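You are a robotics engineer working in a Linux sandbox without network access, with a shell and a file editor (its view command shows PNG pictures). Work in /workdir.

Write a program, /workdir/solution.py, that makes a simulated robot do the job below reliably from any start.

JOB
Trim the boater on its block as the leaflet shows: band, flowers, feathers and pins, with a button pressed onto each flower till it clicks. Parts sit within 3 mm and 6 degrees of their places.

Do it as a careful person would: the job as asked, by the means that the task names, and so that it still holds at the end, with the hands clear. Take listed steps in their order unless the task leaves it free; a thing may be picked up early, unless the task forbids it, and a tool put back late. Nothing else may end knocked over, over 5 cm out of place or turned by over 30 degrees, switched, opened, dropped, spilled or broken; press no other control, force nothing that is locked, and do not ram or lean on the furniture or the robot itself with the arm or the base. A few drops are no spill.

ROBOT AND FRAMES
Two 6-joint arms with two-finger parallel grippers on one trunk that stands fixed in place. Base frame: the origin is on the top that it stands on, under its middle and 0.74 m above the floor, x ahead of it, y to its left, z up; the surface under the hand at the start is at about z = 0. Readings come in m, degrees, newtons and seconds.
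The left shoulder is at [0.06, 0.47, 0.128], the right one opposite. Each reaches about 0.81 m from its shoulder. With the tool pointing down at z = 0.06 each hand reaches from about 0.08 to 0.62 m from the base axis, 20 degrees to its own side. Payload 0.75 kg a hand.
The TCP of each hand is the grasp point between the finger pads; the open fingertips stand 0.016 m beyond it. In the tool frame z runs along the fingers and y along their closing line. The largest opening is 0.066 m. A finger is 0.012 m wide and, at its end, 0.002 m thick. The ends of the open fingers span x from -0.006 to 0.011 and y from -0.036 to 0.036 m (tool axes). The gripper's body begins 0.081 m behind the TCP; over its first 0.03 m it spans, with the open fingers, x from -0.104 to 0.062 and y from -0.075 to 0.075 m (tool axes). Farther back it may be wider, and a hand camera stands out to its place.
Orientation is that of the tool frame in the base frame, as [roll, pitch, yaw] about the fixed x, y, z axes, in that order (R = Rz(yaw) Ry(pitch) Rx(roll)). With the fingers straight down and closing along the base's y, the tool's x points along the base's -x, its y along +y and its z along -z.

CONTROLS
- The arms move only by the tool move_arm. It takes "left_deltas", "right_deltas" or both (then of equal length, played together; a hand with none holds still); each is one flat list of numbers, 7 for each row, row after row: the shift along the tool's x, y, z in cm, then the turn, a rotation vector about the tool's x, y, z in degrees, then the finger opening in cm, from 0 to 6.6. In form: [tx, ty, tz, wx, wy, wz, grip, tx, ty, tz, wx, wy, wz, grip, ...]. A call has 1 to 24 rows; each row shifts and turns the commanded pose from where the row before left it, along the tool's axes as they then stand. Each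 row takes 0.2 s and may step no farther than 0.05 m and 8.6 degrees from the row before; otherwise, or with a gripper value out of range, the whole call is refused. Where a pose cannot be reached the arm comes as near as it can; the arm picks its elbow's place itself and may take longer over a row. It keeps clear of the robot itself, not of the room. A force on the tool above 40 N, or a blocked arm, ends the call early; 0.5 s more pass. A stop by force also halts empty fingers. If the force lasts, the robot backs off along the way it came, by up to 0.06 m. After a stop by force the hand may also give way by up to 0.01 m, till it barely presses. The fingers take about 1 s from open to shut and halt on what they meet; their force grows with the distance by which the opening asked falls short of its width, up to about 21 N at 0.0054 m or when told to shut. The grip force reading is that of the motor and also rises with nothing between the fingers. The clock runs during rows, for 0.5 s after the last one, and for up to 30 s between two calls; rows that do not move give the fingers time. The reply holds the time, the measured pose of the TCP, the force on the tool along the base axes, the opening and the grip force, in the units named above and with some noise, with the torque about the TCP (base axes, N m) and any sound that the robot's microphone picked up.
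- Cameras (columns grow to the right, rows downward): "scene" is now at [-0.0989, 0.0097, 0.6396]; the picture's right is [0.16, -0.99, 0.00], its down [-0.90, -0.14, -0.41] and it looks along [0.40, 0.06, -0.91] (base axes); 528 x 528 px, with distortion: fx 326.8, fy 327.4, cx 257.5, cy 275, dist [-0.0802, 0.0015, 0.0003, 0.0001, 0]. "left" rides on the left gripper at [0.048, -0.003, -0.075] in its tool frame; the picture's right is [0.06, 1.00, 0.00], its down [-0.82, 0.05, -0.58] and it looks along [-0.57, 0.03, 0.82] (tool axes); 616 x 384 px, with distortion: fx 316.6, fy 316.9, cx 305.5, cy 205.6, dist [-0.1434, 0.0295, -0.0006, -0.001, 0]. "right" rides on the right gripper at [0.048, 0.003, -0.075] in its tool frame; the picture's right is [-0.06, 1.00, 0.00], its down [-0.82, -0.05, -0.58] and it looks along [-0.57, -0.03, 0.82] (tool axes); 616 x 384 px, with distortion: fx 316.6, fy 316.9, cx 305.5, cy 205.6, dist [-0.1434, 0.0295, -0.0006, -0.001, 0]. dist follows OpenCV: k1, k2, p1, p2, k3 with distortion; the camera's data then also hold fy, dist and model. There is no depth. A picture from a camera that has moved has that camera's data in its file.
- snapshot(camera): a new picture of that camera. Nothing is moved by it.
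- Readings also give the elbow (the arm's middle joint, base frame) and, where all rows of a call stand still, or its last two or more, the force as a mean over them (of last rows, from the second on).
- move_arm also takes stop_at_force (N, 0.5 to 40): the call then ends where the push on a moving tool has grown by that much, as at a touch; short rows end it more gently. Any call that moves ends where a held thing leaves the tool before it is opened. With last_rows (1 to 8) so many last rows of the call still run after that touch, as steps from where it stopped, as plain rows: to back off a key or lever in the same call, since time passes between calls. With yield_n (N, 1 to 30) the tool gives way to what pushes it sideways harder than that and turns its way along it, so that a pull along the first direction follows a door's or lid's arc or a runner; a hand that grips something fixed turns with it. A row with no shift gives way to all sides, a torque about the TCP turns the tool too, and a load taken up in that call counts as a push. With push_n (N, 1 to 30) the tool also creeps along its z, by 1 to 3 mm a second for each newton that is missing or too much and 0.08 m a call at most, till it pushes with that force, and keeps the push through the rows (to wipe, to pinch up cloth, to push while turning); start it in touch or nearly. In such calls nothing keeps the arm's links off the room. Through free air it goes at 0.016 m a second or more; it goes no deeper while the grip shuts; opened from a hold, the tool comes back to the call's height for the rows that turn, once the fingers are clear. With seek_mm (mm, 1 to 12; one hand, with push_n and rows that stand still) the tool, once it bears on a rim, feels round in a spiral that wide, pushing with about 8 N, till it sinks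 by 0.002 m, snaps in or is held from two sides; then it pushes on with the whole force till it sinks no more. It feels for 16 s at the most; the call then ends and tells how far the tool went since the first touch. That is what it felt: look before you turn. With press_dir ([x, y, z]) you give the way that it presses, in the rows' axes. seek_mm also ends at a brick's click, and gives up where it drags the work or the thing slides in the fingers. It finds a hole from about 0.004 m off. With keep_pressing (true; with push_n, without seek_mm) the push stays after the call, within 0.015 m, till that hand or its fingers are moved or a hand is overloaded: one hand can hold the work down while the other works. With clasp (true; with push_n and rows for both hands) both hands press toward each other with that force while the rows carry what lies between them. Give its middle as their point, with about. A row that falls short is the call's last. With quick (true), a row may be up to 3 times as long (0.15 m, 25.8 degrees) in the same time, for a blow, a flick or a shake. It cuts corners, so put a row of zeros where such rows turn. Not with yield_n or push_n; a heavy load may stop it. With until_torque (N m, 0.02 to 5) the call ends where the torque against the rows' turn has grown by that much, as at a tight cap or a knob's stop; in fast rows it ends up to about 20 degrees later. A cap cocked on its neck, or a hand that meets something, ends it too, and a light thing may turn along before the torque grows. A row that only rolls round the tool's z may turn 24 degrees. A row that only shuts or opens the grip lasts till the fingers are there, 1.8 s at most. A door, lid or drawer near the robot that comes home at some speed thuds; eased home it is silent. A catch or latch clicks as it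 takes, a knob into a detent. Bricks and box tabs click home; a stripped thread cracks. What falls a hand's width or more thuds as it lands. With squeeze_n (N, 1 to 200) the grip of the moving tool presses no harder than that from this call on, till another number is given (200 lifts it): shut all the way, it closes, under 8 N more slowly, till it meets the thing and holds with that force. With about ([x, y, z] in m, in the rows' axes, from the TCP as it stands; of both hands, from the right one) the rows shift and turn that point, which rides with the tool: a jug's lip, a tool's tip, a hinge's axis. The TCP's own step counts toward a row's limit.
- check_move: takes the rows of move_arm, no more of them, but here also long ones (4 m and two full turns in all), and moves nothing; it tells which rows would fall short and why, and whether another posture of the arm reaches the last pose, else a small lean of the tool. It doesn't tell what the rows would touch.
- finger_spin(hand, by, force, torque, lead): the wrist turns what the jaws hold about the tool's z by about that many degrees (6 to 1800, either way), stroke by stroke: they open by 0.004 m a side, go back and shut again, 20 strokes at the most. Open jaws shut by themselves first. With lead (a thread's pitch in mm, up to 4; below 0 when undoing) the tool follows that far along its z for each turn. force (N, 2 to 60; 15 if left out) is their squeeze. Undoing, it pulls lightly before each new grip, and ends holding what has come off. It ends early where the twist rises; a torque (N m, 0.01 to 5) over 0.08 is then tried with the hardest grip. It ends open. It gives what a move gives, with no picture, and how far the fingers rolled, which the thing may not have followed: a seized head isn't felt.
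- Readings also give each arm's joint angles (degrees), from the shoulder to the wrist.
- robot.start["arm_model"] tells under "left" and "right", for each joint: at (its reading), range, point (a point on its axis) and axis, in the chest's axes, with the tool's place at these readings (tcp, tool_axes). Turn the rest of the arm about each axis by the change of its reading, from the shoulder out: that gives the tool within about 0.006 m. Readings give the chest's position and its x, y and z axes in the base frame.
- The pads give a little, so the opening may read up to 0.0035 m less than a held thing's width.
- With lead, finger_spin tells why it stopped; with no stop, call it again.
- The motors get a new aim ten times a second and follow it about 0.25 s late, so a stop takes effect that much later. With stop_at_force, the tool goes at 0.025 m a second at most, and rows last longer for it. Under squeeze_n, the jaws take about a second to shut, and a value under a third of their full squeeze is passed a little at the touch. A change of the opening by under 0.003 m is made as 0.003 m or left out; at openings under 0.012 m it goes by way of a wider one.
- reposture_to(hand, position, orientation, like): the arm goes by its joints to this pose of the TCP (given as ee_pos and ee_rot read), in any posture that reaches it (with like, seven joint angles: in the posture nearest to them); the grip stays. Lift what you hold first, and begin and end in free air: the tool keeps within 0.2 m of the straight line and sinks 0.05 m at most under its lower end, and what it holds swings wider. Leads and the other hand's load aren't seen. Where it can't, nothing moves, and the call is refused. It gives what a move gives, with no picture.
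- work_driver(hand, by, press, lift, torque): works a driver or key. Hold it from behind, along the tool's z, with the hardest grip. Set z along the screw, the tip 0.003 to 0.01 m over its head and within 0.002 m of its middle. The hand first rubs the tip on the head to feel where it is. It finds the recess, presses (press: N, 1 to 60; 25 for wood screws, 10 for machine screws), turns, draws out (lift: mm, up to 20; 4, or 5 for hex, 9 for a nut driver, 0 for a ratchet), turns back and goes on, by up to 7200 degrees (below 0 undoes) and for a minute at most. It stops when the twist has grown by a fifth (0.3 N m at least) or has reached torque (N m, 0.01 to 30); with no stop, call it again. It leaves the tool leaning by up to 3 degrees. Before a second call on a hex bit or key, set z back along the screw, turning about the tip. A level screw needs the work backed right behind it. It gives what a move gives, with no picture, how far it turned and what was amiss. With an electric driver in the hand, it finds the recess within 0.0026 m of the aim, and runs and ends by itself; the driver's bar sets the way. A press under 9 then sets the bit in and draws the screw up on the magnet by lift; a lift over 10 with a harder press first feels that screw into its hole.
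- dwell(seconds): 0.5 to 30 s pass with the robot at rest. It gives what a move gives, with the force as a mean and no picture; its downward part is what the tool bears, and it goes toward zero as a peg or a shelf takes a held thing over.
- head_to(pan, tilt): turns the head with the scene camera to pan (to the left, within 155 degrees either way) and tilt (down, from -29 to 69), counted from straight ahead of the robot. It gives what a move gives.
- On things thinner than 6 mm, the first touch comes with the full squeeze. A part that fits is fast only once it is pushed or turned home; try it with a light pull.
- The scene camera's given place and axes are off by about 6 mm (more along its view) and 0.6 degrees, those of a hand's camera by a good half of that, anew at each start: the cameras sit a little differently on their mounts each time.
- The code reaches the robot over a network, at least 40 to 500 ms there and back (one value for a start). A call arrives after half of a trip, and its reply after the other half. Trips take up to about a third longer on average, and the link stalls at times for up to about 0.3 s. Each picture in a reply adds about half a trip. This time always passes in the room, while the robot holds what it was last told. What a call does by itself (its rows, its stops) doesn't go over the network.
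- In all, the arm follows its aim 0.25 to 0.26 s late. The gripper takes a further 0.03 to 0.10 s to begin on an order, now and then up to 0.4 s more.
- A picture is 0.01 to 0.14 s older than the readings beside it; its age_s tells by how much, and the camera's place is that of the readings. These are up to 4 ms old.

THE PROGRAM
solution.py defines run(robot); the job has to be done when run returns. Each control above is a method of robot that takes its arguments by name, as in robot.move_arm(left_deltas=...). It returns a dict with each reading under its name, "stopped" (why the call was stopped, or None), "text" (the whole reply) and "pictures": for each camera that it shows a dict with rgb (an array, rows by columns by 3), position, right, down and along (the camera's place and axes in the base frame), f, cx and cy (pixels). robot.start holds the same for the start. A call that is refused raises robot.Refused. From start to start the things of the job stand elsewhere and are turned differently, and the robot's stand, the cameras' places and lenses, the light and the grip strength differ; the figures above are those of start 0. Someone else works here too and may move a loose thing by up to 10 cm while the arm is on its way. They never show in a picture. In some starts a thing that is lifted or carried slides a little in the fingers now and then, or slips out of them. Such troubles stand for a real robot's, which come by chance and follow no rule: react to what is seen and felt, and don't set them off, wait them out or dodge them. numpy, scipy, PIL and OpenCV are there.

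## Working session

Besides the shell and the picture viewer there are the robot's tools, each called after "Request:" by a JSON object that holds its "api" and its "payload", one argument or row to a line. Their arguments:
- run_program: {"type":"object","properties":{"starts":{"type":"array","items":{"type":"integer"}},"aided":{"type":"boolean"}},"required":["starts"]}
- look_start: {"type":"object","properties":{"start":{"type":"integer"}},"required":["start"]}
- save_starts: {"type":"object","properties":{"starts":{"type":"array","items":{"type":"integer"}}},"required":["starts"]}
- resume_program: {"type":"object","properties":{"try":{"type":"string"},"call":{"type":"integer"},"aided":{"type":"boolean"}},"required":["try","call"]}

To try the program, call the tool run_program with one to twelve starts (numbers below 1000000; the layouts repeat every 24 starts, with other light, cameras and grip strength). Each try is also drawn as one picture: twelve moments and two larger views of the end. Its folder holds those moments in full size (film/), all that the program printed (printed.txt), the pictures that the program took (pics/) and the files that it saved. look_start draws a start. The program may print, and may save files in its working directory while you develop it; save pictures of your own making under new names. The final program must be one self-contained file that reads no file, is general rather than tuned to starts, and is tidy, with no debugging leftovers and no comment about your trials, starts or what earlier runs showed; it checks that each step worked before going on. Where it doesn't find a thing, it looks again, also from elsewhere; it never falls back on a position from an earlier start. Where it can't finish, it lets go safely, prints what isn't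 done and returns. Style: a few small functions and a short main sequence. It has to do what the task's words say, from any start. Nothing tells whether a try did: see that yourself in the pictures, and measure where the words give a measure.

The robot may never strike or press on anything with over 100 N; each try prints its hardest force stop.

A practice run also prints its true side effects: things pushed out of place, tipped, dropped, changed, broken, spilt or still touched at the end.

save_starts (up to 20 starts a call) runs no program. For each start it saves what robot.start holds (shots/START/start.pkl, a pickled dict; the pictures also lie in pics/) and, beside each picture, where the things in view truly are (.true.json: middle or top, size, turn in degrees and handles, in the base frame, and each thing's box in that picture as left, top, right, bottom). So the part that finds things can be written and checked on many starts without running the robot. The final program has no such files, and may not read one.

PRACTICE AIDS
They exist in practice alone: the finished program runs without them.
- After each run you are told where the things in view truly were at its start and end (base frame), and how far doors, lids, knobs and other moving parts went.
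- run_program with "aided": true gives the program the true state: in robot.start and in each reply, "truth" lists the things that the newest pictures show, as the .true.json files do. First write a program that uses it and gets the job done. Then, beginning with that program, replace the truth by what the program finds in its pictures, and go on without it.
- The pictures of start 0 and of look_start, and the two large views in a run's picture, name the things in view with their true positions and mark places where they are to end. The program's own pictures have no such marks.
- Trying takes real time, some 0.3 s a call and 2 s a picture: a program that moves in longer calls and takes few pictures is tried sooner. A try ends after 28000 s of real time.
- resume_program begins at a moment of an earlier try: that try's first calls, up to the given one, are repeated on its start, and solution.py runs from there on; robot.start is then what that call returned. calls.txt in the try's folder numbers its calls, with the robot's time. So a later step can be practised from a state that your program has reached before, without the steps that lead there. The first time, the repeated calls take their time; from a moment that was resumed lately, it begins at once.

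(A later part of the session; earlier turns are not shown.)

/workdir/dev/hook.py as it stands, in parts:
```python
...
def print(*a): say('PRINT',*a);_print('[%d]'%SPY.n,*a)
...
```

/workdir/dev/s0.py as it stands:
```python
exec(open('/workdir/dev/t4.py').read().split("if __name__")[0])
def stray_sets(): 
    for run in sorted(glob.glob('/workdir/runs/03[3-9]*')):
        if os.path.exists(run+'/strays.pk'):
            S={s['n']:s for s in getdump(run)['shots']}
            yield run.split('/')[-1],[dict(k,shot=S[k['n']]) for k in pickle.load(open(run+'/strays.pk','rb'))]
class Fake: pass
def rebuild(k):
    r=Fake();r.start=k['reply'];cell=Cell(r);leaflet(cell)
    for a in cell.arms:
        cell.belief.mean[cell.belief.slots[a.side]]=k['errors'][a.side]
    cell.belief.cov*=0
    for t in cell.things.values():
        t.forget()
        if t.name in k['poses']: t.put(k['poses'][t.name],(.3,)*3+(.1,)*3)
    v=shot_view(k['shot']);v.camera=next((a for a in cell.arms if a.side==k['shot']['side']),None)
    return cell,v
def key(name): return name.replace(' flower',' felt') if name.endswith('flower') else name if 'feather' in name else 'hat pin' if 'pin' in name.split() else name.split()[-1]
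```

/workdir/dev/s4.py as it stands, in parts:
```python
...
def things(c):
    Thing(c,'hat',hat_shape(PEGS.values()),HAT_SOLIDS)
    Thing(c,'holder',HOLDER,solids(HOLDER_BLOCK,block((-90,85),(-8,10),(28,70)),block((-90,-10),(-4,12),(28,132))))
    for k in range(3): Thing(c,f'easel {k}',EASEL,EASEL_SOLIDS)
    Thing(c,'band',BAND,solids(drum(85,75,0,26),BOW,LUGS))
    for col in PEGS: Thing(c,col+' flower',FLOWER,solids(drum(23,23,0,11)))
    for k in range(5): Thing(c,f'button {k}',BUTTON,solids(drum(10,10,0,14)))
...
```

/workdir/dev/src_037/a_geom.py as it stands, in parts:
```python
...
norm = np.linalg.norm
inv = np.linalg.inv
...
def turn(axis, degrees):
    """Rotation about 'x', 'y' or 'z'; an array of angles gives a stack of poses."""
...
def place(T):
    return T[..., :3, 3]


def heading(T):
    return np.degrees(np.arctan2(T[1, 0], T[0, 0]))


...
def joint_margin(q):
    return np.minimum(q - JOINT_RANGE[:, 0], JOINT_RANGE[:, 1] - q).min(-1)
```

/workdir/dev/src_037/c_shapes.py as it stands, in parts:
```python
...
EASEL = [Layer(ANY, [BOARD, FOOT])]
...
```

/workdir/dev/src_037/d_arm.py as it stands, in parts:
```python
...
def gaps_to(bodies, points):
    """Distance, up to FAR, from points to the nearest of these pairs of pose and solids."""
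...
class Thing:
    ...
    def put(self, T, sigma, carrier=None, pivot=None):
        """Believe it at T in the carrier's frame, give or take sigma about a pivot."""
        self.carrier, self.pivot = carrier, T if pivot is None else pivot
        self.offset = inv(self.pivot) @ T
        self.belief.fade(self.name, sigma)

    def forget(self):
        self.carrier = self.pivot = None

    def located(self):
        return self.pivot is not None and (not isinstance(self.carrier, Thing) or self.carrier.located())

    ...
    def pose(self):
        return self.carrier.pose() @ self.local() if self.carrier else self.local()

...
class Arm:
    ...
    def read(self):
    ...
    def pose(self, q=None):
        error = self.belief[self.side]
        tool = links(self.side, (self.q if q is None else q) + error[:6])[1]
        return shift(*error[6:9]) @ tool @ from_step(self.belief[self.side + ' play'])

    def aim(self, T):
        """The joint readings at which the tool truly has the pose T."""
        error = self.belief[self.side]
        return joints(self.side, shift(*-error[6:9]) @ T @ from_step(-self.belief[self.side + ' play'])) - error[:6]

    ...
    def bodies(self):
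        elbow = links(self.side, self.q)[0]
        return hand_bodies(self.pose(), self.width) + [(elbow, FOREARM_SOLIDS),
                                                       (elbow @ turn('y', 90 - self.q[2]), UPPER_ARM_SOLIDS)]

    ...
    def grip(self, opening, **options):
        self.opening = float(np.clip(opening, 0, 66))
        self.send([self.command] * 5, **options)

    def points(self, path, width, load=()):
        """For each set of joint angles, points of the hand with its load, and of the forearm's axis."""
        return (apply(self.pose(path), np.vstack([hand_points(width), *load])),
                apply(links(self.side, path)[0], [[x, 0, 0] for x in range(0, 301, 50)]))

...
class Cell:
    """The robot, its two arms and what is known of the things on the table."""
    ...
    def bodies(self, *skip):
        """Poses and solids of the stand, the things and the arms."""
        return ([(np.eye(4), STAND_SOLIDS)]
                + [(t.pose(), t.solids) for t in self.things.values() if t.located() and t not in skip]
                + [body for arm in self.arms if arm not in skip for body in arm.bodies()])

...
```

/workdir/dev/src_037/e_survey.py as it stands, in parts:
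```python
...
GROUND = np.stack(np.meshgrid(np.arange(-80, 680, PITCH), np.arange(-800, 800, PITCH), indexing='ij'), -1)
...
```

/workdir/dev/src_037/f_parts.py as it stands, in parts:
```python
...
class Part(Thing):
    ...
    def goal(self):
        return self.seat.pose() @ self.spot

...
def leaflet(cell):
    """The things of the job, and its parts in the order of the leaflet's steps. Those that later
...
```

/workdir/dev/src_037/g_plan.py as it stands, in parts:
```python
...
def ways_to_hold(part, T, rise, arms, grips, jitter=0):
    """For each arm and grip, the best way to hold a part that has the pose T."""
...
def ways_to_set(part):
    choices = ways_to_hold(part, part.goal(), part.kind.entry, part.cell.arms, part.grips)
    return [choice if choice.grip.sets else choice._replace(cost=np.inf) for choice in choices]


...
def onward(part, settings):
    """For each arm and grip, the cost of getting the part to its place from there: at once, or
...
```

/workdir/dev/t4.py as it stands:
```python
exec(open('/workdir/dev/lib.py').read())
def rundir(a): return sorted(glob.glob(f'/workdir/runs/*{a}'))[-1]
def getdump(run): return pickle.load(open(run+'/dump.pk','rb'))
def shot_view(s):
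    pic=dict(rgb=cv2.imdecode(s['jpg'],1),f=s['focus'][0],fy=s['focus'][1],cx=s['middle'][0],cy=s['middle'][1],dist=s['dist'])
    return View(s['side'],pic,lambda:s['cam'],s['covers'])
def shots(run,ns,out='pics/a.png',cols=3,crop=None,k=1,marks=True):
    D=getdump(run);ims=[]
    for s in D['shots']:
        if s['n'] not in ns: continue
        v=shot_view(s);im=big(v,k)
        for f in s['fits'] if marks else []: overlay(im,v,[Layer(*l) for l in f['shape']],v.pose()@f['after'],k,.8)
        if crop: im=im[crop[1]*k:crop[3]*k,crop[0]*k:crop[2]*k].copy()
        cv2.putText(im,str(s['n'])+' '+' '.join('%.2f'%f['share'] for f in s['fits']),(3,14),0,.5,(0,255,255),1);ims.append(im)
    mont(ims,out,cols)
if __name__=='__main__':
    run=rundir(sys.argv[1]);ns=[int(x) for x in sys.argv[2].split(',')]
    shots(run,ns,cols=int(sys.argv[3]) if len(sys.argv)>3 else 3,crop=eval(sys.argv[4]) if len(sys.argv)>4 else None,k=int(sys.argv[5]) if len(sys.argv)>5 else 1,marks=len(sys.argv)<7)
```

```bash
cd /workdir && python3 dev/t4.py 037_start140 345,347,349,351,374,379 3 && cat > /tmp/q.py <<'E'
exec(open('/workdir/dev/t4.py').read().split("if __name__")[0])
D=getdump('runs/037_start140')
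for n,name,kw,o in D['log']:
    if 349<=n<=380 and o.get('truth'):
        print(n,[(t['name'][:10],np.round(np.multiply(t['centre'],1e3)).tolist(),t['yaw'],t['tilt']) for t in o['truth'] if 'boater' in t['name'] or 'button' in t['name']])
E
python3 /tmp/q.py | cut -c1-330; cat dev/b1.py
```

```text
349 [('gilt press', [246.0, 53.0, 44.0], -20.0, 0), ('gilt press', [281.0, 108.0, 44.0], 27.0, 0), ('gilt press', [352.0, -127.0, 7.0], 0.0, 0), ('gilt press', [336.0, -254.0, 7.0], -59.0, 0), ('plain boat', [342.0, 19.0, 55.0], -90.0, 0)]
350 [('gilt press', [246.0, 53.0, 44.0], -20.0, 0), ('gilt press', [281.0, 108.0, 44.0], 27.0, 0), ('gilt press', [352.0, -127.0, 7.0], 0.0, 0), ('gilt press', [336.0, -254.0, 7.0], -59.0, 0), ('plain boat', [342.0, 19.0, 55.0], -90.0, 0)]
351 [('gilt press', [246.0, 53.0, 44.0], -20.0, 0), ('gilt press', [281.0, 108.0, 44.0], 27.0, 0), ('gilt press', [352.0, -127.0, 7.0], 0.0, 0), ('gilt press', [336.0, -254.0, 7.0], -59.0, 0), ('plain boat', [342.0, 19.0, 55.0], -90.0, 0)]
352 [('gilt press', [246.0, 53.0, 44.0], -20.0, 0), ('gilt press', [281.0, 108.0, 44.0], 27.0, 0), ('gilt press', [352.0, -127.0, 7.0], 0.0, 0), ('gilt press', [336.0, -254.0, 7.0], -59.0, 0), ('plain boat', [342.0, 19.0, 55.0], -90.0, 0)]
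353 [('gilt press', [246.0, 53.0, 44.0], -20.0, 0), ('gilt press', [281.0, 108.0, 44.0], 27.0, 0), ('gilt press', [352.0, -127.0, 7.0], 0.0, 0), ('gilt press', [336.0, -254.0, 7.0], -59.0, 0), ('plain boat', [342.0, 20.0, 55.0], -90.0, 0)]
354 [('gilt press', [245.0, 53.0, 44.0], -19.0, 2), ('gilt press', [279.0, 107.0, 43.0], 30.0, 0), ('gilt press', [352.0, -127.0, 7.0], 0.0, 0), ('gilt press', [336.0, -254.0, 7.0], -59.0, 0), ('plain boat', [342.0, 21.0, 55.0], -89.0, 0)]
355 [('gilt press', [245.0, 52.0, 43.0], -19.0, 0), ('gilt press', [280.0, 107.0, 43.0], 30.0, 0), ('gilt press', [352.0, -127.0, 7.0], 0.0, 0), ('gilt press', [336.0, -254.0, 7.0], -59.0, 0), ('plain boat', [342.0, 21.0, 55.0], -89.0, 0)]
356 [('gilt press', [245.0, 52.0, 43.0], -18.0, 0), ('gilt press', [279.0, 107.0, 44.0], 30.0, 1), ('gilt press', [352.0, -127.0, 7.0], 0.0, 0), ('gilt press', [336.0, -254.0, 7.0], -59.0, 0), ('plain boat', [342.0, 21.0, 55.0], -89.0, 0)]
357 [('gilt press', [245.0, 53.0, 43.0], -19.0, 0), ('gilt press', [280.0, 107.0, 43.0], 30.0, 0), ('gilt press', [352.0, -127.0, 7.0], 0.0, 0), ('gilt press', [336.0, -254.0, 7.0], -59.0, 0), ('plain boat', [342.0, 21.0, 55.0], -89.0, 0)]
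358 [('gilt press', [245.0, 53.0, 43.0], -16.0, 0), ('gilt press', [279.0, 108.0, 43.0], 30.0, 0), ('gilt press', [352.0, -127.0, 7.0], 0.0, 0), ('gilt press', [336.0, -254.0, 7.0], -59.0, 0), ('plain boat', [342.0, 21.0, 55.0], -89.0, 0)]
359 [('gilt press', [245.0, 53.0, 43.0], -16.0, 0), ('gilt press', [279.0, 108.0, 43.0], 30.0, 0), ('gilt press', [352.0, -127.0, 7.0], 0.0, 0), ('gilt press', [336.0, -254.0, 7.0], -59.0, 0), ('plain boat', [342.0, 21.0, 55.0], -89.0, 0)]
360 [('gilt press', [245.0, 53.0, 43.0], -16.0, 0), ('gilt press', [279.0, 108.0, 43.0], 30.0, 0), ('gilt press', [352.0, -127.0, 7.0], 0.0, 0), ('gilt press', [336.0, -254.0, 7.0], -59.0, 0), ('plain boat', [342.0, 21.0, 55.0], -89.0, 0)]
361 [('gilt press', [245.0, 53.0, 43.0], -16.0, 0), ('gilt press', [279.0, 108.0, 43.0], 30.0, 0), ('gilt press', [352.0, -127.0, 7.0], 0.0, 0), ('gilt press', [336.0, -254.0, 7.0], -59.0, 0), ('plain boat', [342.0, 21.0, 55.0], -89.0, 0)]
362 [('gilt press', [245.0, 54.0, 44.0], -16.0, 0), ('gilt press', [280.0, 108.0, 44.0], 30.0, 0), ('gilt press', [352.0, -127.0, 7.0], 0.0, 0), ('gilt press', [336.0, -254.0, 7.0], -59.0, 0), ('plain boat', [342.0, 21.0, 55.0], -89.0, 0)]
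363 [('gilt press', [245.0, 54.0, 44.0], -16.0, 0), ('gilt press', [280.0, 108.0, 44.0], 30.0, 0), ('gilt press', [352.0, -127.0, 7.0], 0.0, 0), ('gilt press', [336.0, -254.0, 7.0], -59.0, 0), ('plain boat', [342.0, 21.0, 55.0], -89.0, 0)]
364 [('gilt press', [245.0, 54.0, 44.0], -16.0, 0), ('gilt press', [280.0, 108.0, 44.0], 30.0, 0), ('gilt press', [352.0, -127.0, 7.0], 0.0, 0), ('gilt press', [336.0, -254.0, 7.0], -59.0, 0), ('plain boat', [342.0, 21.0, 55.0], -89.0, 0)]
365 [('gilt press', [245.0, 53.0, 44.0], -16.0, 0), ('gilt press', [279.0, 108.0, 44.0], 30.0, 0), ('gilt press', [352.0, -127.0, 7.0], 0.0, 0), ('gilt press', [336.0, -254.0, 7.0], -59.0, 0), ('plain boat', [341.0, 21.0, 56.0], -89.0, 0)]
366 [('gilt press', [245.0, 53.0, 44.0], -16.0, 0), ('gilt press', [279.0, 108.0, 44.0], 30.0, 0), ('gilt press', [352.0, -127.0, 7.0], 0.0, 0), ('gilt press', [336.0, -254.0, 7.0], -59.0, 0), ('plain boat', [341.0, 21.0, 56.0], -89.0, 0)]
367 [('gilt press', [245.0, 53.0, 44.0], -16.0, 0), ('gilt press', [279.0, 108.0, 44.0], 30.0, 0), ('gilt press', [352.0, -127.0, 7.0], 0.0, 0), ('gilt press', [336.0, -254.0, 7.0], -59.0, 0), ('plain boat', [341.0, 21.0, 56.0], -89.0, 0)]
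368 [('gilt press', [245.0, 53.0, 45.0], -16.0, 0), ('gilt press', [279.0, 108.0, 45.0], 30.0, 0), ('gilt press', [352.0, -127.0, 7.0], 0.0, 0), ('gilt press', [336.0, -254.0, 7.0], -59.0, 0), ('plain boat', [341.0, 21.0, 56.0], -89.0, 0)]
369 [('gilt press', [245.0, 54.0, 46.0], -17.0, 0), ('gilt press', [280.0, 109.0, 46.0], 30.0, 0), ('gilt press', [352.0, -127.0, 7.0], 0.0, 0), ('gilt press', [336.0, -254.0, 7.0], -59.0, 0), ('plain boat', [342.0, 21.0, 57.0], -89.0, 0)]
370 [('gilt press', [245.0, 53.0, 44.0], -16.0, 1), ('gilt press', [279.0, 108.0, 44.0], 30.0, 1), ('gilt press', [352.0, -127.0, 7.0], 0.0, 0), ('gilt press', [336.0, -254.0, 7.0], -59.0, 0), ('plain boat', [342.0, 21.0, 56.0], -89.0, 1)]
371 [('gilt press', [245.0, 53.0, 43.0], -16.0, 0), ('gilt press', [280.0, 108.0, 43.0], 30.0, 0), ('gilt press', [351.0, -126.0, 7.0], 0.0, 0), ('gilt press', [336.0, -254.0, 7.0], -59.0, 0), ('plain boat', [342.0, 20.0, 55.0], -89.0, 0)]
372 [('gilt press', [245.0, 53.0, 43.0], -16.0, 0), ('gilt press', [280.0, 108.0, 43.0], 30.0, 0), ('gilt press', [352.0, -127.0, 15.0], 1.0, 0), ('gilt press', [336.0, -254.0, 7.0], -59.0, 0), ('plain boat', [342.0, 20.0, 55.0], -89.0, 0)]
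373 [('gilt press', [245.0, 53.0, 43.0], -16.0, 0), ('gilt press', [280.0, 108.0, 43.0], 30.0, 0), ('gilt press', [365.0, -144.0, 70.0], 1.0, 0), ('gilt press', [336.0, -254.0, 7.0], -59.0, 0), ('plain boat', [342.0, 20.0, 55.0], -89.0, 0)]
374 [('gilt press', [245.0, 53.0, 43.0], -16.0, 0), ('gilt press', [280.0, 108.0, 43.0], 30.0, 0), ('gilt press', [365.0, -144.0, 70.0], 1.0, 0), ('gilt press', [336.0, -254.0, 7.0], -59.0, 0), ('plain boat', [342.0, 20.0, 55.0], -89.0, 0)]
375 [('gilt press', [245.0, 53.0, 43.0], -16.0, 0), ('gilt press', [280.0, 108.0, 43.0], 30.0, 0), ('gilt press', [364.0, -143.0, 138.0], 1.0, 0), ('gilt press', [336.0, -254.0, 7.0], -59.0, 0), ('plain boat', [342.0, 20.0, 55.0], -89.0, 0)]
376 [('gilt press', [245.0, 53.0, 43.0], -16.0, 0), ('gilt press', [280.0, 108.0, 43.0], 30.0, 0), ('gilt press', [280.0, -50.0, 127.0], 164.0, 12), ('gilt press', [336.0, -254.0, 7.0], -59.0, 0), ('plain boat', [342.0, 20.0, 55.0], -89.0, 0)]
377 [('gilt press', [245.0, 53.0, 43.0], -16.0, 0), ('gilt press', [280.0, 108.0, 43.0], 30.0, 0), ('gilt press', [248.0, -17.0, 137.0], -153.0, 1), ('gilt press', [336.0, -254.0, 7.0], -59.0, 0), ('plain boat', [342.0, 20.0, 55.0], -89.0, 0)]
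378 [('gilt press', [245.0, 53.0, 43.0], -16.0, 0), ('gilt press', [280.0, 108.0, 43.0], 30.0, 0), ('gilt press', [247.0, -17.0, 84.0], -152.0, 1), ('gilt press', [336.0, -254.0, 7.0], -59.0, 0), ('plain boat', [342.0, 20.0, 55.0], -89.0, 0)]
379 [('gilt press', [245.0, 53.0, 43.0], -16.0, 0), ('gilt press', [280.0, 108.0, 43.0], 30.0, 0), ('gilt press', [247.0, -17.0, 84.0], -152.0, 1), ('gilt press', [336.0, -254.0, 7.0], -59.0, 0), ('plain boat', [342.0, 20.0, 55.0], -89.0, 0)]
380 [('gilt press', [245.0, 53.0, 43.0], -16.0, 0), ('gilt press', [280.0, 108.0, 43.0], 30.0, 0), ('gilt press', [247.0, -15.0, 73.0], -152.0, 0), ('gilt press', [336.0, -254.0, 7.0], -59.0, 0), ('plain boat', [342.0, 20.0, 55.0], -89.0, 0)]
exec(open('/workdir/dev/s0.py').read())
def case(st,tag='034'):
    run=rundir(f'{tag}_start{st}');D=getdump(run);log=open(run+'/log.txt').read().split('\n')
    n0=int([l for l in log if 'SPILT' in l][0].split(']')[0][1:])
    replies={n:o for n,_,_,o in D['log'] if 'left_ee_pos' in o}
    lost=[f['world'] for s in D['shots'] if s['n']<=n0 for f in s['fits'] if len(f['shape'])==6][-1]
    hat=[f['world'] for s in D['shots'] if s['n']>n0 for f in s['fits'] if len(f['shape'])==3 and f['shape'][0][0] is None and f['share']>.5][0]
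    easels=[f['world'] for s in D['shots'][:3] for f in s['fits'] if len(f['shape'])==1 and len(f['shape'][0][1])==2]
    tr=[t for n,_,_,o in D['log'] if n>n0+2 for t in o.get('truth') or [] if 'band' in t['name']][0]
    drop=max(n for n in replies if n<=n0);out=[]
    for s in [s for s in D['shots'] if s['n']>n0]:
        r=Fake();r.start=replies[max(n for n in replies if n<=s['n'])];cell=Cell(r);leaflet(cell);cell.belief.cov*=0
        for t in cell.things.values(): t.forget()
        cell['hat'].put(hat,(.3,)*3+(.1,)*3)
        for k,T in enumerate(easels[:3]): cell[f'easel {k}'].put(T,(.3,)*3+(.1,)*3)
        v=shot_view(s);v.camera=next((a for a in cell.arms if a.side==s['side']),None);out.append((cell,v))
        if len(out)>9: break
    r=Fake();r.start=replies[drop];c=Cell(r);a=min(c.arms,key=lambda a:norm(place(a.pose()-hat)))
    return out,hat,tr,a.pose()
```

View /workdir/pics/a.png

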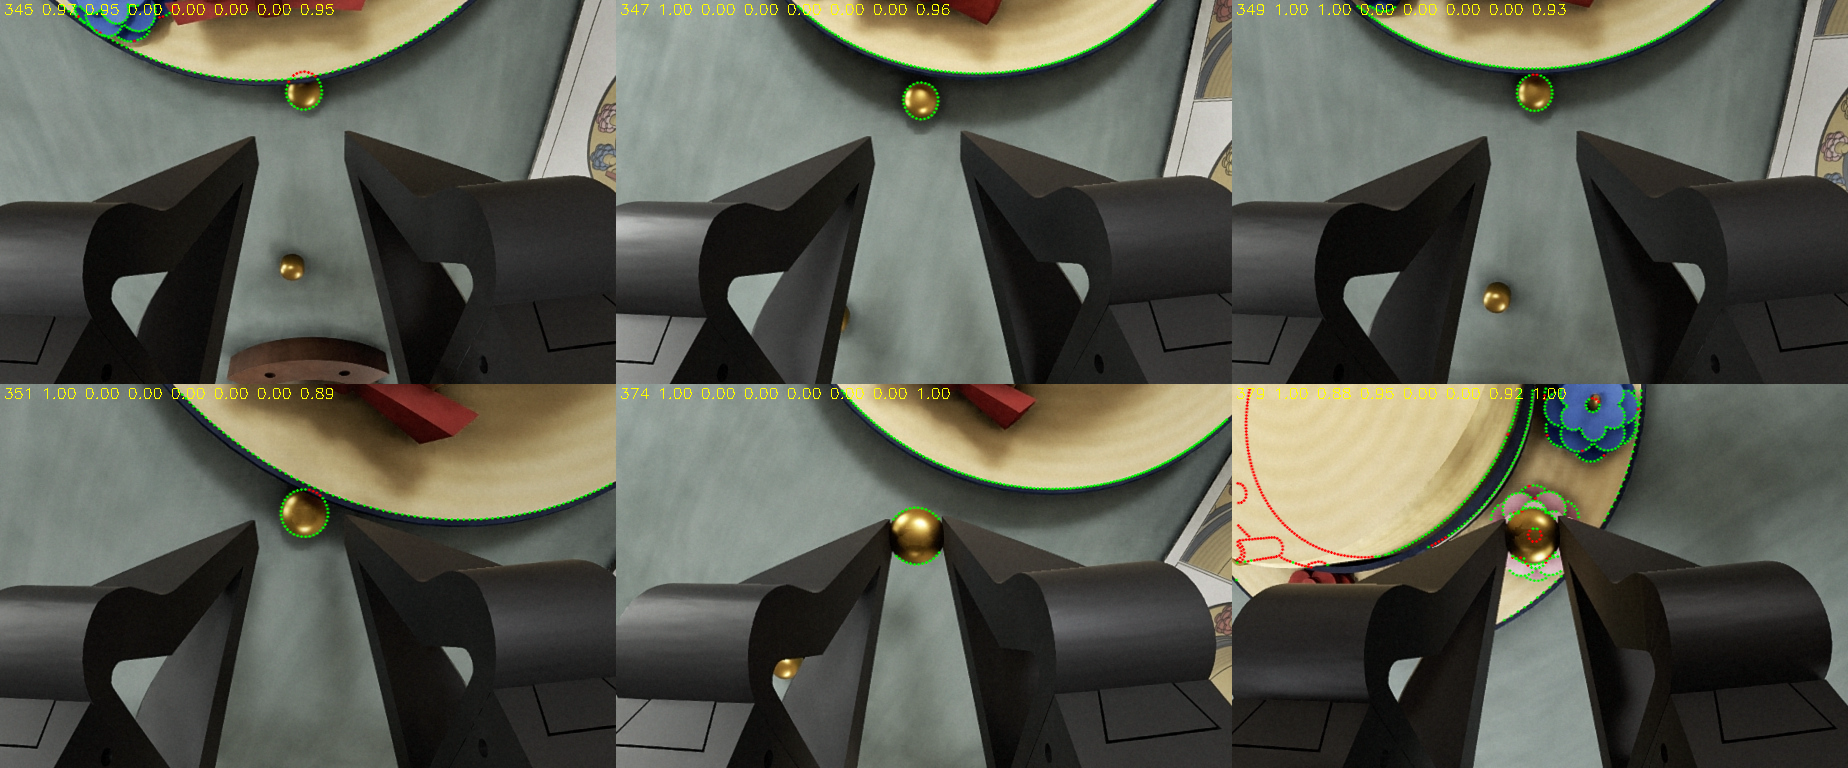

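```bash
cd /workdir && cat dev/s0.py dev/lib.py dev/mk.sh dev/m4.py | head -150
```

```text
exec(open('/workdir/dev/t4.py').read().split("if __name__")[0])
def stray_sets(): 
    for run in sorted(glob.glob('/workdir/runs/03[3-9]*')):
        if os.path.exists(run+'/strays.pk'):
            S={s['n']:s for s in getdump(run)['shots']}
            yield run.split('/')[-1],[dict(k,shot=S[k['n']]) for k in pickle.load(open(run+'/strays.pk','rb'))]
class Fake: pass
def rebuild(k):
    r=Fake();r.start=k['reply'];cell=Cell(r);leaflet(cell)
    for a in cell.arms:
        cell.belief.mean[cell.belief.slots[a.side]]=k['errors'][a.side]
    cell.belief.cov*=0
    for t in cell.things.values():
        t.forget()
        if t.name in k['poses']: t.put(k['poses'][t.name],(.3,)*3+(.1,)*3)
    v=shot_view(k['shot']);v.camera=next((a for a in cell.arms if a.side==k['shot']['side']),None)
    return cell,v
def key(name): return name.replace(' flower',' felt') if name.endswith('flower') else name if 'feather' in name else 'hat pin' if 'pin' in name.split() else name.split()[-1]
import sys,glob,pickle,json,time,os
sys.path.append('/workdir/dev')
from mont import mont
for f in sorted(glob.glob('/workdir/src/[a-z]_*.py')): exec(compile(open(f).read(),f,'exec'))
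np.set_printoptions(precision=1,suppress=True,linewidth=200)
def big(view,s=1): return cv2.resize(view.rgb[:,:,::-1].astype(np.uint8),None,fx=s,fy=s,interpolation=cv2.INTER_CUBIC)
def dots(im,uv,col=(0,0,255),s=1,r=1):
    for u,v in np.reshape(uv,(-1,2)):
        if abs(u)<5000 and abs(v)<5000: cv2.circle(im,(int(((u+.5)*s-.5)*16),int(((v+.5)*s-.5)*16)),int(r*16),col,-1,cv2.LINE_AA,4)
def overlay(im,view,shape,T,s=1,r=1):
    e=outline(view,shape,inv(view.pose())@T)
    if len(e.points)==0: return
    m,st=edge_offsets(view,e,2);ok=(st>.05)&(abs(m)<1.2);uv=view.pixels(e.points)
    dots(im,uv[ok],(0,255,0),s,r);dots(im,uv[~ok],(0,0,255),s,r)
def given(p):
    T=shift(*np.multiply(p['position'],1e3));T[:3,:3]=np.transpose([p['right'],p['down'],p['along']]);return T
def gview(p,cam='scene'):
    T=given(p);return View(cam,p,lambda:T)
def truth_of(layout):
    T={}
    for f in glob.glob(f'/workdir/shots/{layout%24}/pics/*.true.json'):
        for t in json.load(open(f))['things']: T[(t['name'],tuple(t['centre']))]=t
    return [dict(t,p=np.array(t['centre'])*1e3) for t in T.values()]
def collected():
    return {int(f.split('start')[1].split('/')[0]):pickle.load(open(f,'rb')) for f in sorted(glob.glob('/workdir/runs/016*/views.pk'))}
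#!/bin/bash
# development build; "final" leaves the hooks out
cd /workdir
python3 - "$@" <<'P'
import glob,sys
text='\n\n\n'.join(open(f).read().strip('\n') for f in sorted(glob.glob('src/[a-z]_*.py')))+'\n'
for extra in sys.argv[1:]:
    if extra!='final': text+='\n'+open(extra).read()
if 'final' not in sys.argv: text+=open('dev/hook.py').read()
open('solution.py','w').write(text)
P

# drop parts on purpose, once each, and let the program rescue them
_deliver=deliver
RNG=None;SPILL=set()
def deliver(p):
    if p.name not in SPILL: return _deliver(p)
    SPILL.discard(p.name);arm=p.holder();arm.other().park();hat=p.cell['hat'];rng=RNG;band=p.name=='band'
    for k in range(40):
        a=rng.uniform(80,280);r=rng.uniform(25,150) if band else rng.uniform(70,125) if rng.random()<.7 else rng.uniform(140,190)
        T=shift(*place(hat.pose()))@turn('z',a)@shift(r,0,(115 if r<110 or band else 85)-p.kind.tip)
        W=arm.pose(arm.aim(hand_pose(place(T),-SIDE[arm.side]*rng.uniform(20,90),np.degrees(np.arccos(-p.grip.tool[2,2])))))
        R=from_step(np.r_[0,0,0,rng.normal(0,4 if band else 22,2),0])@shift(*-place(W))@W
        T=shift(*place(T))@R@shift(*-place(p.local()))
        if joint_margin(arm.aim(T))<5: continue
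        try: arm.travel(T);break
        except Trouble: pass
    arm.grip(66 if band else arm.width+14);arm.grip(arm.opening)
    raise Trouble('SPILT '+p.name)
def run(robot):
    global RNG
    RNG=rng=np.random.default_rng(int(abs(robot.start['pictures']['scene']['position'][0])*1e6)+int(robot.start['pictures']['scene']['rgb'].sum()%1000))
    cell = Cell(robot);parts = leaflet(cell);find(cell['hat'])
    for arm in cell.arms[::-1]: calibrate(arm)
    survey(cell, cell.snapshot())
    for p in dict.fromkeys(parts):
        if rng.random()<CHANCE[p.name.split()[-1]]: SPILL.add(p.name)
    for p in parts:
        if p.name.split()[-1] not in DO: continue
        if p.troubles<8 and not attach(p):
            print('FAILED',p.name)
            for arm in cell.arms: withdraw(arm)
            if p.name=='band': break
    for arm in cell.arms: withdraw(arm)
CHANCE=dict(band=1,flower=1,button=0,pin=0,feather=0);DO=('band','flower')
```

```bash
cd /workdir && cat > dev/c1.py <<'E'
exec(open('/workdir/dev/s0.py').read())
_D={}
def cell_at(tag,n):
    """the cell as believed at shot n, and that shot's view"""
    run=rundir(tag);D=_D.get(run) or _D.setdefault(run,getdump(run))
    replies={k:o for k,_,_,o in D['log'] if 'left_ee_pos' in o};s=[s for s in D['shots'] if s['n']==n][0]
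    r=Fake();r.start=replies[max(k for k in replies if k<=n)];cell=Cell(r);leaflet(cell);cell.belief.cov*=0
    for t in cell.things.values():
        t.forget()
        if t.name in s['poses']: t.put(s['poses'][t.name],(.3,)*3+(.1,)*3)
    for t in cell.things.values():
        if isinstance(t,Part) and t.located() and t.seat.located() and norm(place(t.pose()-t.goal()))<6:
            t.put(inv(t.seat.pose())@t.pose(),(.3,)*3+(.1,)*3,t.seat)
    cell.room=np.full(GROUND.shape[:2],200.)
    v=shot_view(s);v.camera=next((a for a in cell.arms if a.side==s['side']),None)
    return cell,v
def truth_at(tag,n,key):
    D=_D[rundir(tag)];return [[t for t in o['truth'] if key in t['name']] for k,_,_,o in D['log'] if k<=n and any(key in t['name'] for t in o.get('truth') or [])][-1]
E
cat > /tmp/q.py <<'E'
exec(open('/workdir/dev/c1.py').read())
cell,v=cell_at('037_start140',349);p=cell["pink flower's button"]
print(place(p.pose()),place(cell['hat'].pose()),[(t.name,place(t.pose())) for t in cell.things.values() if t.shape is EASEL and t.located()])
for step in (30,15):
  p.turns=turn('z',np.arange(0,360,step))
  S=ways_to_set(p);R=onward(p,S)
  for c,r in zip(ways_to_hold(p,p.pose(),0,cell.arms,p.grips),R):
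    T=p.pose()@c.tool;q=c.arm.aim(T);h,f=c.arm.points(q[None],c.grip.opening)
    print(step,c.arm.side,[k for k,g in enumerate(p.grips) if g is c.grip],'%.1f + %.1f'%(c.cost,r),'head %d'%heading(T),'margin %d'%joint_margin(q),'gap %.1f'%gaps_to(cell.bodies(*cell.arms,p),h).min())
E
python3 /tmp/q.py
```

```text
[ 351.3 -128.2   -0. ] [341.7  17.3  -0.9] [('easel 0', array([ 484.8, -187.9,   -0. ])), ('easel 1', array([673.8, 310. ,  -0. ])), ('easel 2', array([ 492.6, -651.5,   -0. ]))]
30 left [0] inf + 4.1 head -173 margin -6 gap -26.6
30 left [1] inf + 4.2 head -173 margin -6 gap -19.3
30 left [2] 105.7 + 8.7 head 156 margin 3 gap -13.6
30 left [3] 117.9 + 8.7 head 156 margin 10 gap -17.5
30 left [4] 117.3 + 8.7 head 156 margin 11 gap -16.1
30 left [5] inf + 5.2 head 6 margin -6 gap -16.4
30 left [6] 113.5 + 6.3 head -23 margin 5 gap -16.6
30 right [0] 4.1 + 3.7 head 96 margin 37 gap 2.1
30 right [1] 6.2 + 3.8 head -83 margin 35 gap 1.0
30 right [2] 2.2 + 8.7 head -83 margin 28 gap 4.4
30 right [3] 3.4 + 8.7 head -83 margin 29 gap 4.2
30 right [4] 4.7 + 8.7 head -83 margin 29 gap 7.2
30 right [5] 1.9 + 5.5 head 96 margin 34 gap 3.6
30 right [6] 2.2 + 6.6 head 96 margin 28 gap 5.3
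15 left [0] inf + 4.1 head -173 margin -6 gap -26.6
15 left [1] inf + 4.1 head -173 margin -6 gap -19.3
15 left [2] 105.7 + 8.7 head 156 margin 3 gap -13.6
15 left [3] 117.9 + 8.7 head 156 margin 10 gap -17.5
15 left [4] 117.3 + 8.7 head 156 margin 11 gap -16.1
15 left [5] inf + 5.2 head 6 margin -6 gap -16.4
15 left [6] 108.8 + 6.2 head -38 margin 11 gap -16.6
15 right [0] 4.1 + 3.7 head 96 margin 37 gap 2.1
15 right [1] 6.2 + 3.7 head -83 margin 35 gap 1.0
15 right [2] 2.2 + 8.7 head -83 margin 28 gap 4.4
15 right [3] 3.4 + 8.7 head -83 margin 29 gap 4.2
15 right [4] 4.7 + 8.7 head -83 margin 29 gap 7.2
15 right [5] 1.9 + 5.4 head 96 margin 34 gap 3.6
15 right [6] 2.2 + 6.5 head 96 margin 28 gap 5.3
```

```bash
cd /workdir && grep -n "" runs/037_start139/log.txt | sed -n '/red flower.s button left/,/yellow flower.s button/p' | cut -c1-215 | head -70; python3 dev/p1.py 037_start139
```

```text
159:[328] GRIP red flower's button left 0 2.8
160:[330]    first l 1.00(0.4) 0.93(0.6) 0.89(0.2) 0.00(0.0) 0.00(0.0) 0.93(0.3) 1.00(0.5) red flower's button [195.9  14.4   0. ] yaw 14.7 tilt 0.0 TRUE [193.  15.   7.] -53.0 0
161:[330] GRIP red flower's button left 1 3.1
162:[332]    first l 1.00(0.2) 0.91(0.3) 0.83(0.1) 0.00(0.0) 0.00(0.0) 0.94(0.3) 1.00(0.2) red flower's button [195.8  14.5   0. ] yaw 19.1 tilt 0.0 TRUE [193.  15.   7.] -53.0 0
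163:[332] GRIP red flower's button left 1 3.0
164:[334]    glance l 1.00(0.2) 0.93(0.2) 0.00(0.0) 0.00(0.0) 0.00(0.0) 0.97(0.1) 1.00(0.2) red flower's button [195.8  14.5   0. ] yaw 14.3 tilt 0.0 TRUE [193.  15.   7.] -53.0 0
165:[340]    descend left -0.6 [ 0.9  0.1  0.4  0.1  0.7 -0. ] [-0.6, 3.6, 0.5]
166:[341]  closed 16.7 [ 0.7  0.   0.3  0.1 -0.6  0.1]
167:[344]    hold l 1.00(0.0) 0.82(0.1) 0.89(0.2) 0.00(0.0) 1.00(0.5) 0.91(0.0) 1.00(0.6) red flower's button [182.1  20.6  67.2] yaw -15.8 tilt 0.4 TRUE [178.  22.  74.] -53.0 0 | in hand [ 0.8 -0.1  0.5  0.1 -0.6 
168:[346]    hold l 1.00(1.0) 0.89(0.6) 0.90(0.1) 0.86(0.1) 0.00(0.0) 0.88(0.4) 0.96(1.8) red flower's button [281.6 109.7  70.2] yaw -30.2 tilt 1.8 TRUE [278. 111.  77.] -67.0 2 | in hand [ 1.  -0.1  0.7  0.1 -0.6 
169:[349]    descend left 0.1 [-0.2 -0.1 -0.1  0.2 -0.3 -0.1] [0.1, 0.2, 3.2]
170:[350]    hold l 1.00(0.3) 0.91(0.3) 0.89(0.1) 0.88(0.0) 0.00(0.0) 0.94(0.1) 1.00(0.8) red flower's button [285.3 107.9  55.8] yaw -30.3 tilt 0.4 TRUE [282. 109.  63.] -68.0 0 | in hand [ 0.9  0.2  0.5  0.1 -0.6 
171:[352]    descend left -0.5 [ 0.2  0.   0.4  0.5 -0.1 -0.1] [-0.3, -0.9, 3.8]
172:[353]    hold l 0.96(0.3) 0.91(0.2) 0.89(0.1) 0.84(0.0) 0.00(0.0) 0.89(0.1) 1.00(2.0) red flower's button [284.9 107.9  48.2] yaw -30.3 tilt 0.6 TRUE [281. 109.  55.] -68.0 0 | in hand [ 0.9  0.1  0.6  0.1 -0.6 
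173:[356]    descend left -0.4 [ 0.2  0.5  0.4  0.6 -0.1 -0. ] [1.7, -2.0, 4.7]
174:[357]    hold l 1.00(0.7) 0.84(0.4) 0.88(0.1) 0.89(0.1) 0.00(0.0) 0.75(0.6) 0.93(0.8) red flower's button [285.1 108.   37.9] yaw -30.4 tilt 0.7 TRUE [282. 109.  45.] -68.0 1 | in hand [ 0.9 -0.   0.6  0.1 -0.6 
175:[362]    rest 0.99(0.4) 0.93(0.3) 0.85(0.3) 0.88(0.1) 1.00(0.1) 0.84(0.4) 0.97(0.5) red flower's button [285.3 107.8  36. ] yaw 29.5 tilt 0.3 TRUE [281. 110.  45.] -67.0 0 off [-0.3 -0.  -0.3 -0.   0.   0. ]
176:[362]  let go hat [342.  21.  55.] -90.0 0 band [341.  16.  38.] -90.0 0
177:[365]    glance l 1.00(0.4) 0.96(0.3) 0.91(0.1) 0.89(0.1) 0.00(0.0) 1.00(0.2) 1.00(0.5) red flower's button [285.7 107.9  35.6] yaw 29.4 tilt 0.2 TRUE [281. 110.  45.] -67.0 0
178:[369]    descend left -0.1 [ 0.2 -0.4  0.1 -0.3  0.1  0. ] [1.7, -2.2, 1.4]
179:[371]   !! move_arm stopped in row 1 (left hand): the force on the tool passed its limit at 40 N (the readings
180:[371] PRINT the left arm was stopped: stopped in row 1 (left hand): the force on the tool passed its limit at 40 N (the readings are from after the stop); the commanded pose is now the measured one; trying again
181:[374]    rest 1.00(0.7) 0.87(2.3) 0.88(0.7) 0.96(0.7) 0.86(1.3) 0.94(0.5) red flower [287.9 109.1  24.2] yaw 62.9 tilt 0.6 TRUE [284. 111.  31.] 3.0 0 off [-0.   0.4 -0.3 -1.  -0.2 34.9]
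182:[374]  inspected red flower False
183:[374] GRIP red flower left 1 6.5
184:[376]    first l 1.00(0.4) 0.83(0.5) 0.00(0.0) 0.00(0.0) 0.95(0.3) 0.96(0.9) red flower [287.6 109.1  24.7] yaw 63.0 tilt 0.7 TRUE [284. 111.  31.] 3.0 0
185:[376] GRIP red flower left 1 5.2
186:[378]    glance l 1.00(0.4) 0.76(0.4) 0.00(0.0) 0.00(0.0) 0.95(0.3) 0.87(0.3) red flower [287.4 109.2  24.9] yaw 62.9 tilt 0.5 TRUE [284. 111.  31.] 3.0 0
187:[383]    descend left 0.4 [ 0.4 -0.1 -0.5 -0.2 -0.1 -0.1] [1.8, -0.6, 3.6]
188:[384]  closed 39.1 [ 1.3 -0.   1.  -0.2 -0.   0.5]
189:[387]    hold l 0.96(0.7) 0.85(0.6) 0.00(0.0) 0.00(0.0) 0.98(0.2) 0.74(1.1) red flower [286.4 110.   77.7] yaw -57.0 tilt 0.6 TRUE [282. 111.  83.] 3.0 0 | in hand [ 1.1  0.1  1.3  0.2 -0.3  2.2] w40.0
190:[389]    hold l 1.00(0.4) 0.75(0.5) 0.82(0.3) 0.00(0.0) 0.88(0.3) 0.72(0.6) red flower [288.8 110.8  77. ] yaw -32.1 tilt 1.3 TRUE [285. 112.  82.] 28.0 1 | in hand [ 1.  -0.   1.4  0.4  0.4  1.8] w40.0
191:[393]    descend left 1.1 [ 0.2 -0.8 -1.2 -0.3 -0.  -0. ] [0.7, -0.2, 3.7]
192:[394]    hold l 0.97(0.4) 0.76(0.2) 0.85(0.2) 0.00(0.0) 0.76(0.1) 0.78(0.7) red flower [286.6 107.8  55.8] yaw -31.1 tilt 0.2 TRUE [283. 109.  61.] 29.0 1 | in hand [ 1.  -0.   1.5  0.3  0.3  2. ] w40.0
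193:[397]    descend left -0.2 [ 0.5  0.1  0.1 -0.4 -0.1  0.4] [-1.6, 1.8, 0.7]
194:[398]    hold l 1.00(0.4) 0.78(0.2) 0.88(0.2) 0.00(0.0) 0.81(0.1) 0.75(1.0) red flower [287.2 108.7  47.5] yaw -31.5 tilt 0.5 TRUE [283. 110.  52.] 29.0 0 | in hand [ 0.9 -0.   1.6 -0.1  0.6  2.1] w40.0
195:[401]    descend left -0.1 [ 0.2 -0.2  0.1 -0.2 -0.3 -0.1] [0.3, -1.7, 4.9]
196:[402]    hold l 1.00(0.4) 0.86(0.5) 0.88(0.5) 0.00(0.0) 0.90(0.3) 0.57(0.0) 0.61(0.0) 0.57(0.9) red flower [287.  108.1  33.2] yaw -31.7 tilt 1.4 TRUE [284. 109.  39.] 30.0 8 | in hand [ 0.7 -0.2  1.6 -0.5  1.9 
197:[406]    rest 1.00(0.3) 0.81(0.3) 0.92(0.3) 0.00(0.0) 0.87(0.1) 0.86(0.9) red flower [287.5 108.2  24.9] yaw 89.9 tilt 0.8 TRUE [283. 110.  31.] 30.0 0 off [-0.3  0.6  0.5 -1.2 -0.2 61.3]
198:[406]  let go hat [342.  20.  55.] -91.0 0 band [343.  15.  38.] -91.0 0
199:[408]    rest 0.99(0.7) 0.93(0.5) 0.85(0.2) 0.91(0.4) 0.96(0.6) 0.83(0.4) 0.69(0.6) red flower's button [287.7 107.4  36.3] yaw 28.5 tilt 0.3 TRUE [283. 109.  45.] 169.0 0 off [-0.5 -0.3 -0.   0.  -0.  -0. ]
200:[408]  inspected red flower's button True
201:[411]    glance l 1.00(0.5) 0.96(0.8) 0.82(0.7) 0.00(0.0) 0.00(0.0) 0.97(0.3) 0.97(1.1) red flower's button [287.1 107.9  37.1] yaw 28.5 tilt 0.3 TRUE [283. 109.  45.] 169.0 0
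202:[416]    descend left 0.0 [ 0.2 -0.5  0.  -0.1  0.2  0. ] [0.6, -0.4, 3.5]
203:[420]   !! move_arm heard: snap
204:[421]  pressed
205:[423]    rest 0.98(0.5) 0.43(0.0) 0.92(0.4) 0.96(0.4) 0.88(0.4) 0.93(0.7) yellow flower [250.3  54.3  25.1] yaw 29.1 tilt 0.4 TRUE [247.  56.  31.] -31.0 0 off [-0.4 -0.3  0.4 -0.1 -0.6  0.4]
206:[423]  inspected yellow flower True
207:[423] GRIP yellow flower's button right 0 4.4
139 369 l red tilt 1 yaw 0 0 -28 | Fz 1 11 3 | z 0.045 0.045 move [3. 1.]
139 416 l red tilt 1 yaw 0 0 -94 -94 -94 -94 | Fz 3 13 17 17 19 -5 | z 0.045 0.044 move [0. 0.]
139 473 r yel tilt 2 yaw 0 0 0 0 0 0 0 0 0 | Fz 0 2 7 9 14 15 20 22 -4 | z 0.045 0.044 move [ 0. -1.]
139 595 r pin tilt 1 yaw 0 0 0 0 0 0 0 0 | Fz 2 9 11 11 12 19 23 -4 | z 0.045 0.044 move [0. 0.]
139 661 r blu tilt 2 yaw 0 0 0 0 0 0 | Fz 0 10 17 17 23 -5 | z 0.045 0.044 move [0. 0.]
```

```bash
cd /workdir && ls runs | cut -c1-3 | uniq -c | tr '\n' ' '; for r in $(ls -d runs/0[23]* | cut -d/ -f2); do grep -q pressed runs/$r/log.txt 2>/dev/null && python3 dev/p1.py $r 2>/dev/null; done > /tmp/presses.txt; wc -l /tmp/presses.txt; awk '{s=0; for(i=8;i<=NF && $i!="|";i++) if ($i>2||$i<-2) s=1; if(s) print}' /tmp/presses.txt
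```

```text
      5 016       1 018       1 019       4 020       1 021       4 022       1 023       1 024       1 025       4 026       8 027       8 028       2 029      10 030      10 031      10 032      10 033       8 034       8 035       1 036      10 037 179 /tmp/presses.txt
130 585 r blu tilt 1 yaw 0 0 0 -1 -1 -1 -3 -3 | Fz 3 17 19 24 28 32 8 -5 | z 0.045 0.044 move [1. 0.]
139 369 l red tilt 1 yaw 0 0 -28 | Fz 1 11 3 | z 0.045 0.045 move [3. 1.]
139 416 l red tilt 1 yaw 0 0 -94 -94 -94 -94 | Fz 3 13 17 17 19 -5 | z 0.045 0.044 move [0. 0.]
```

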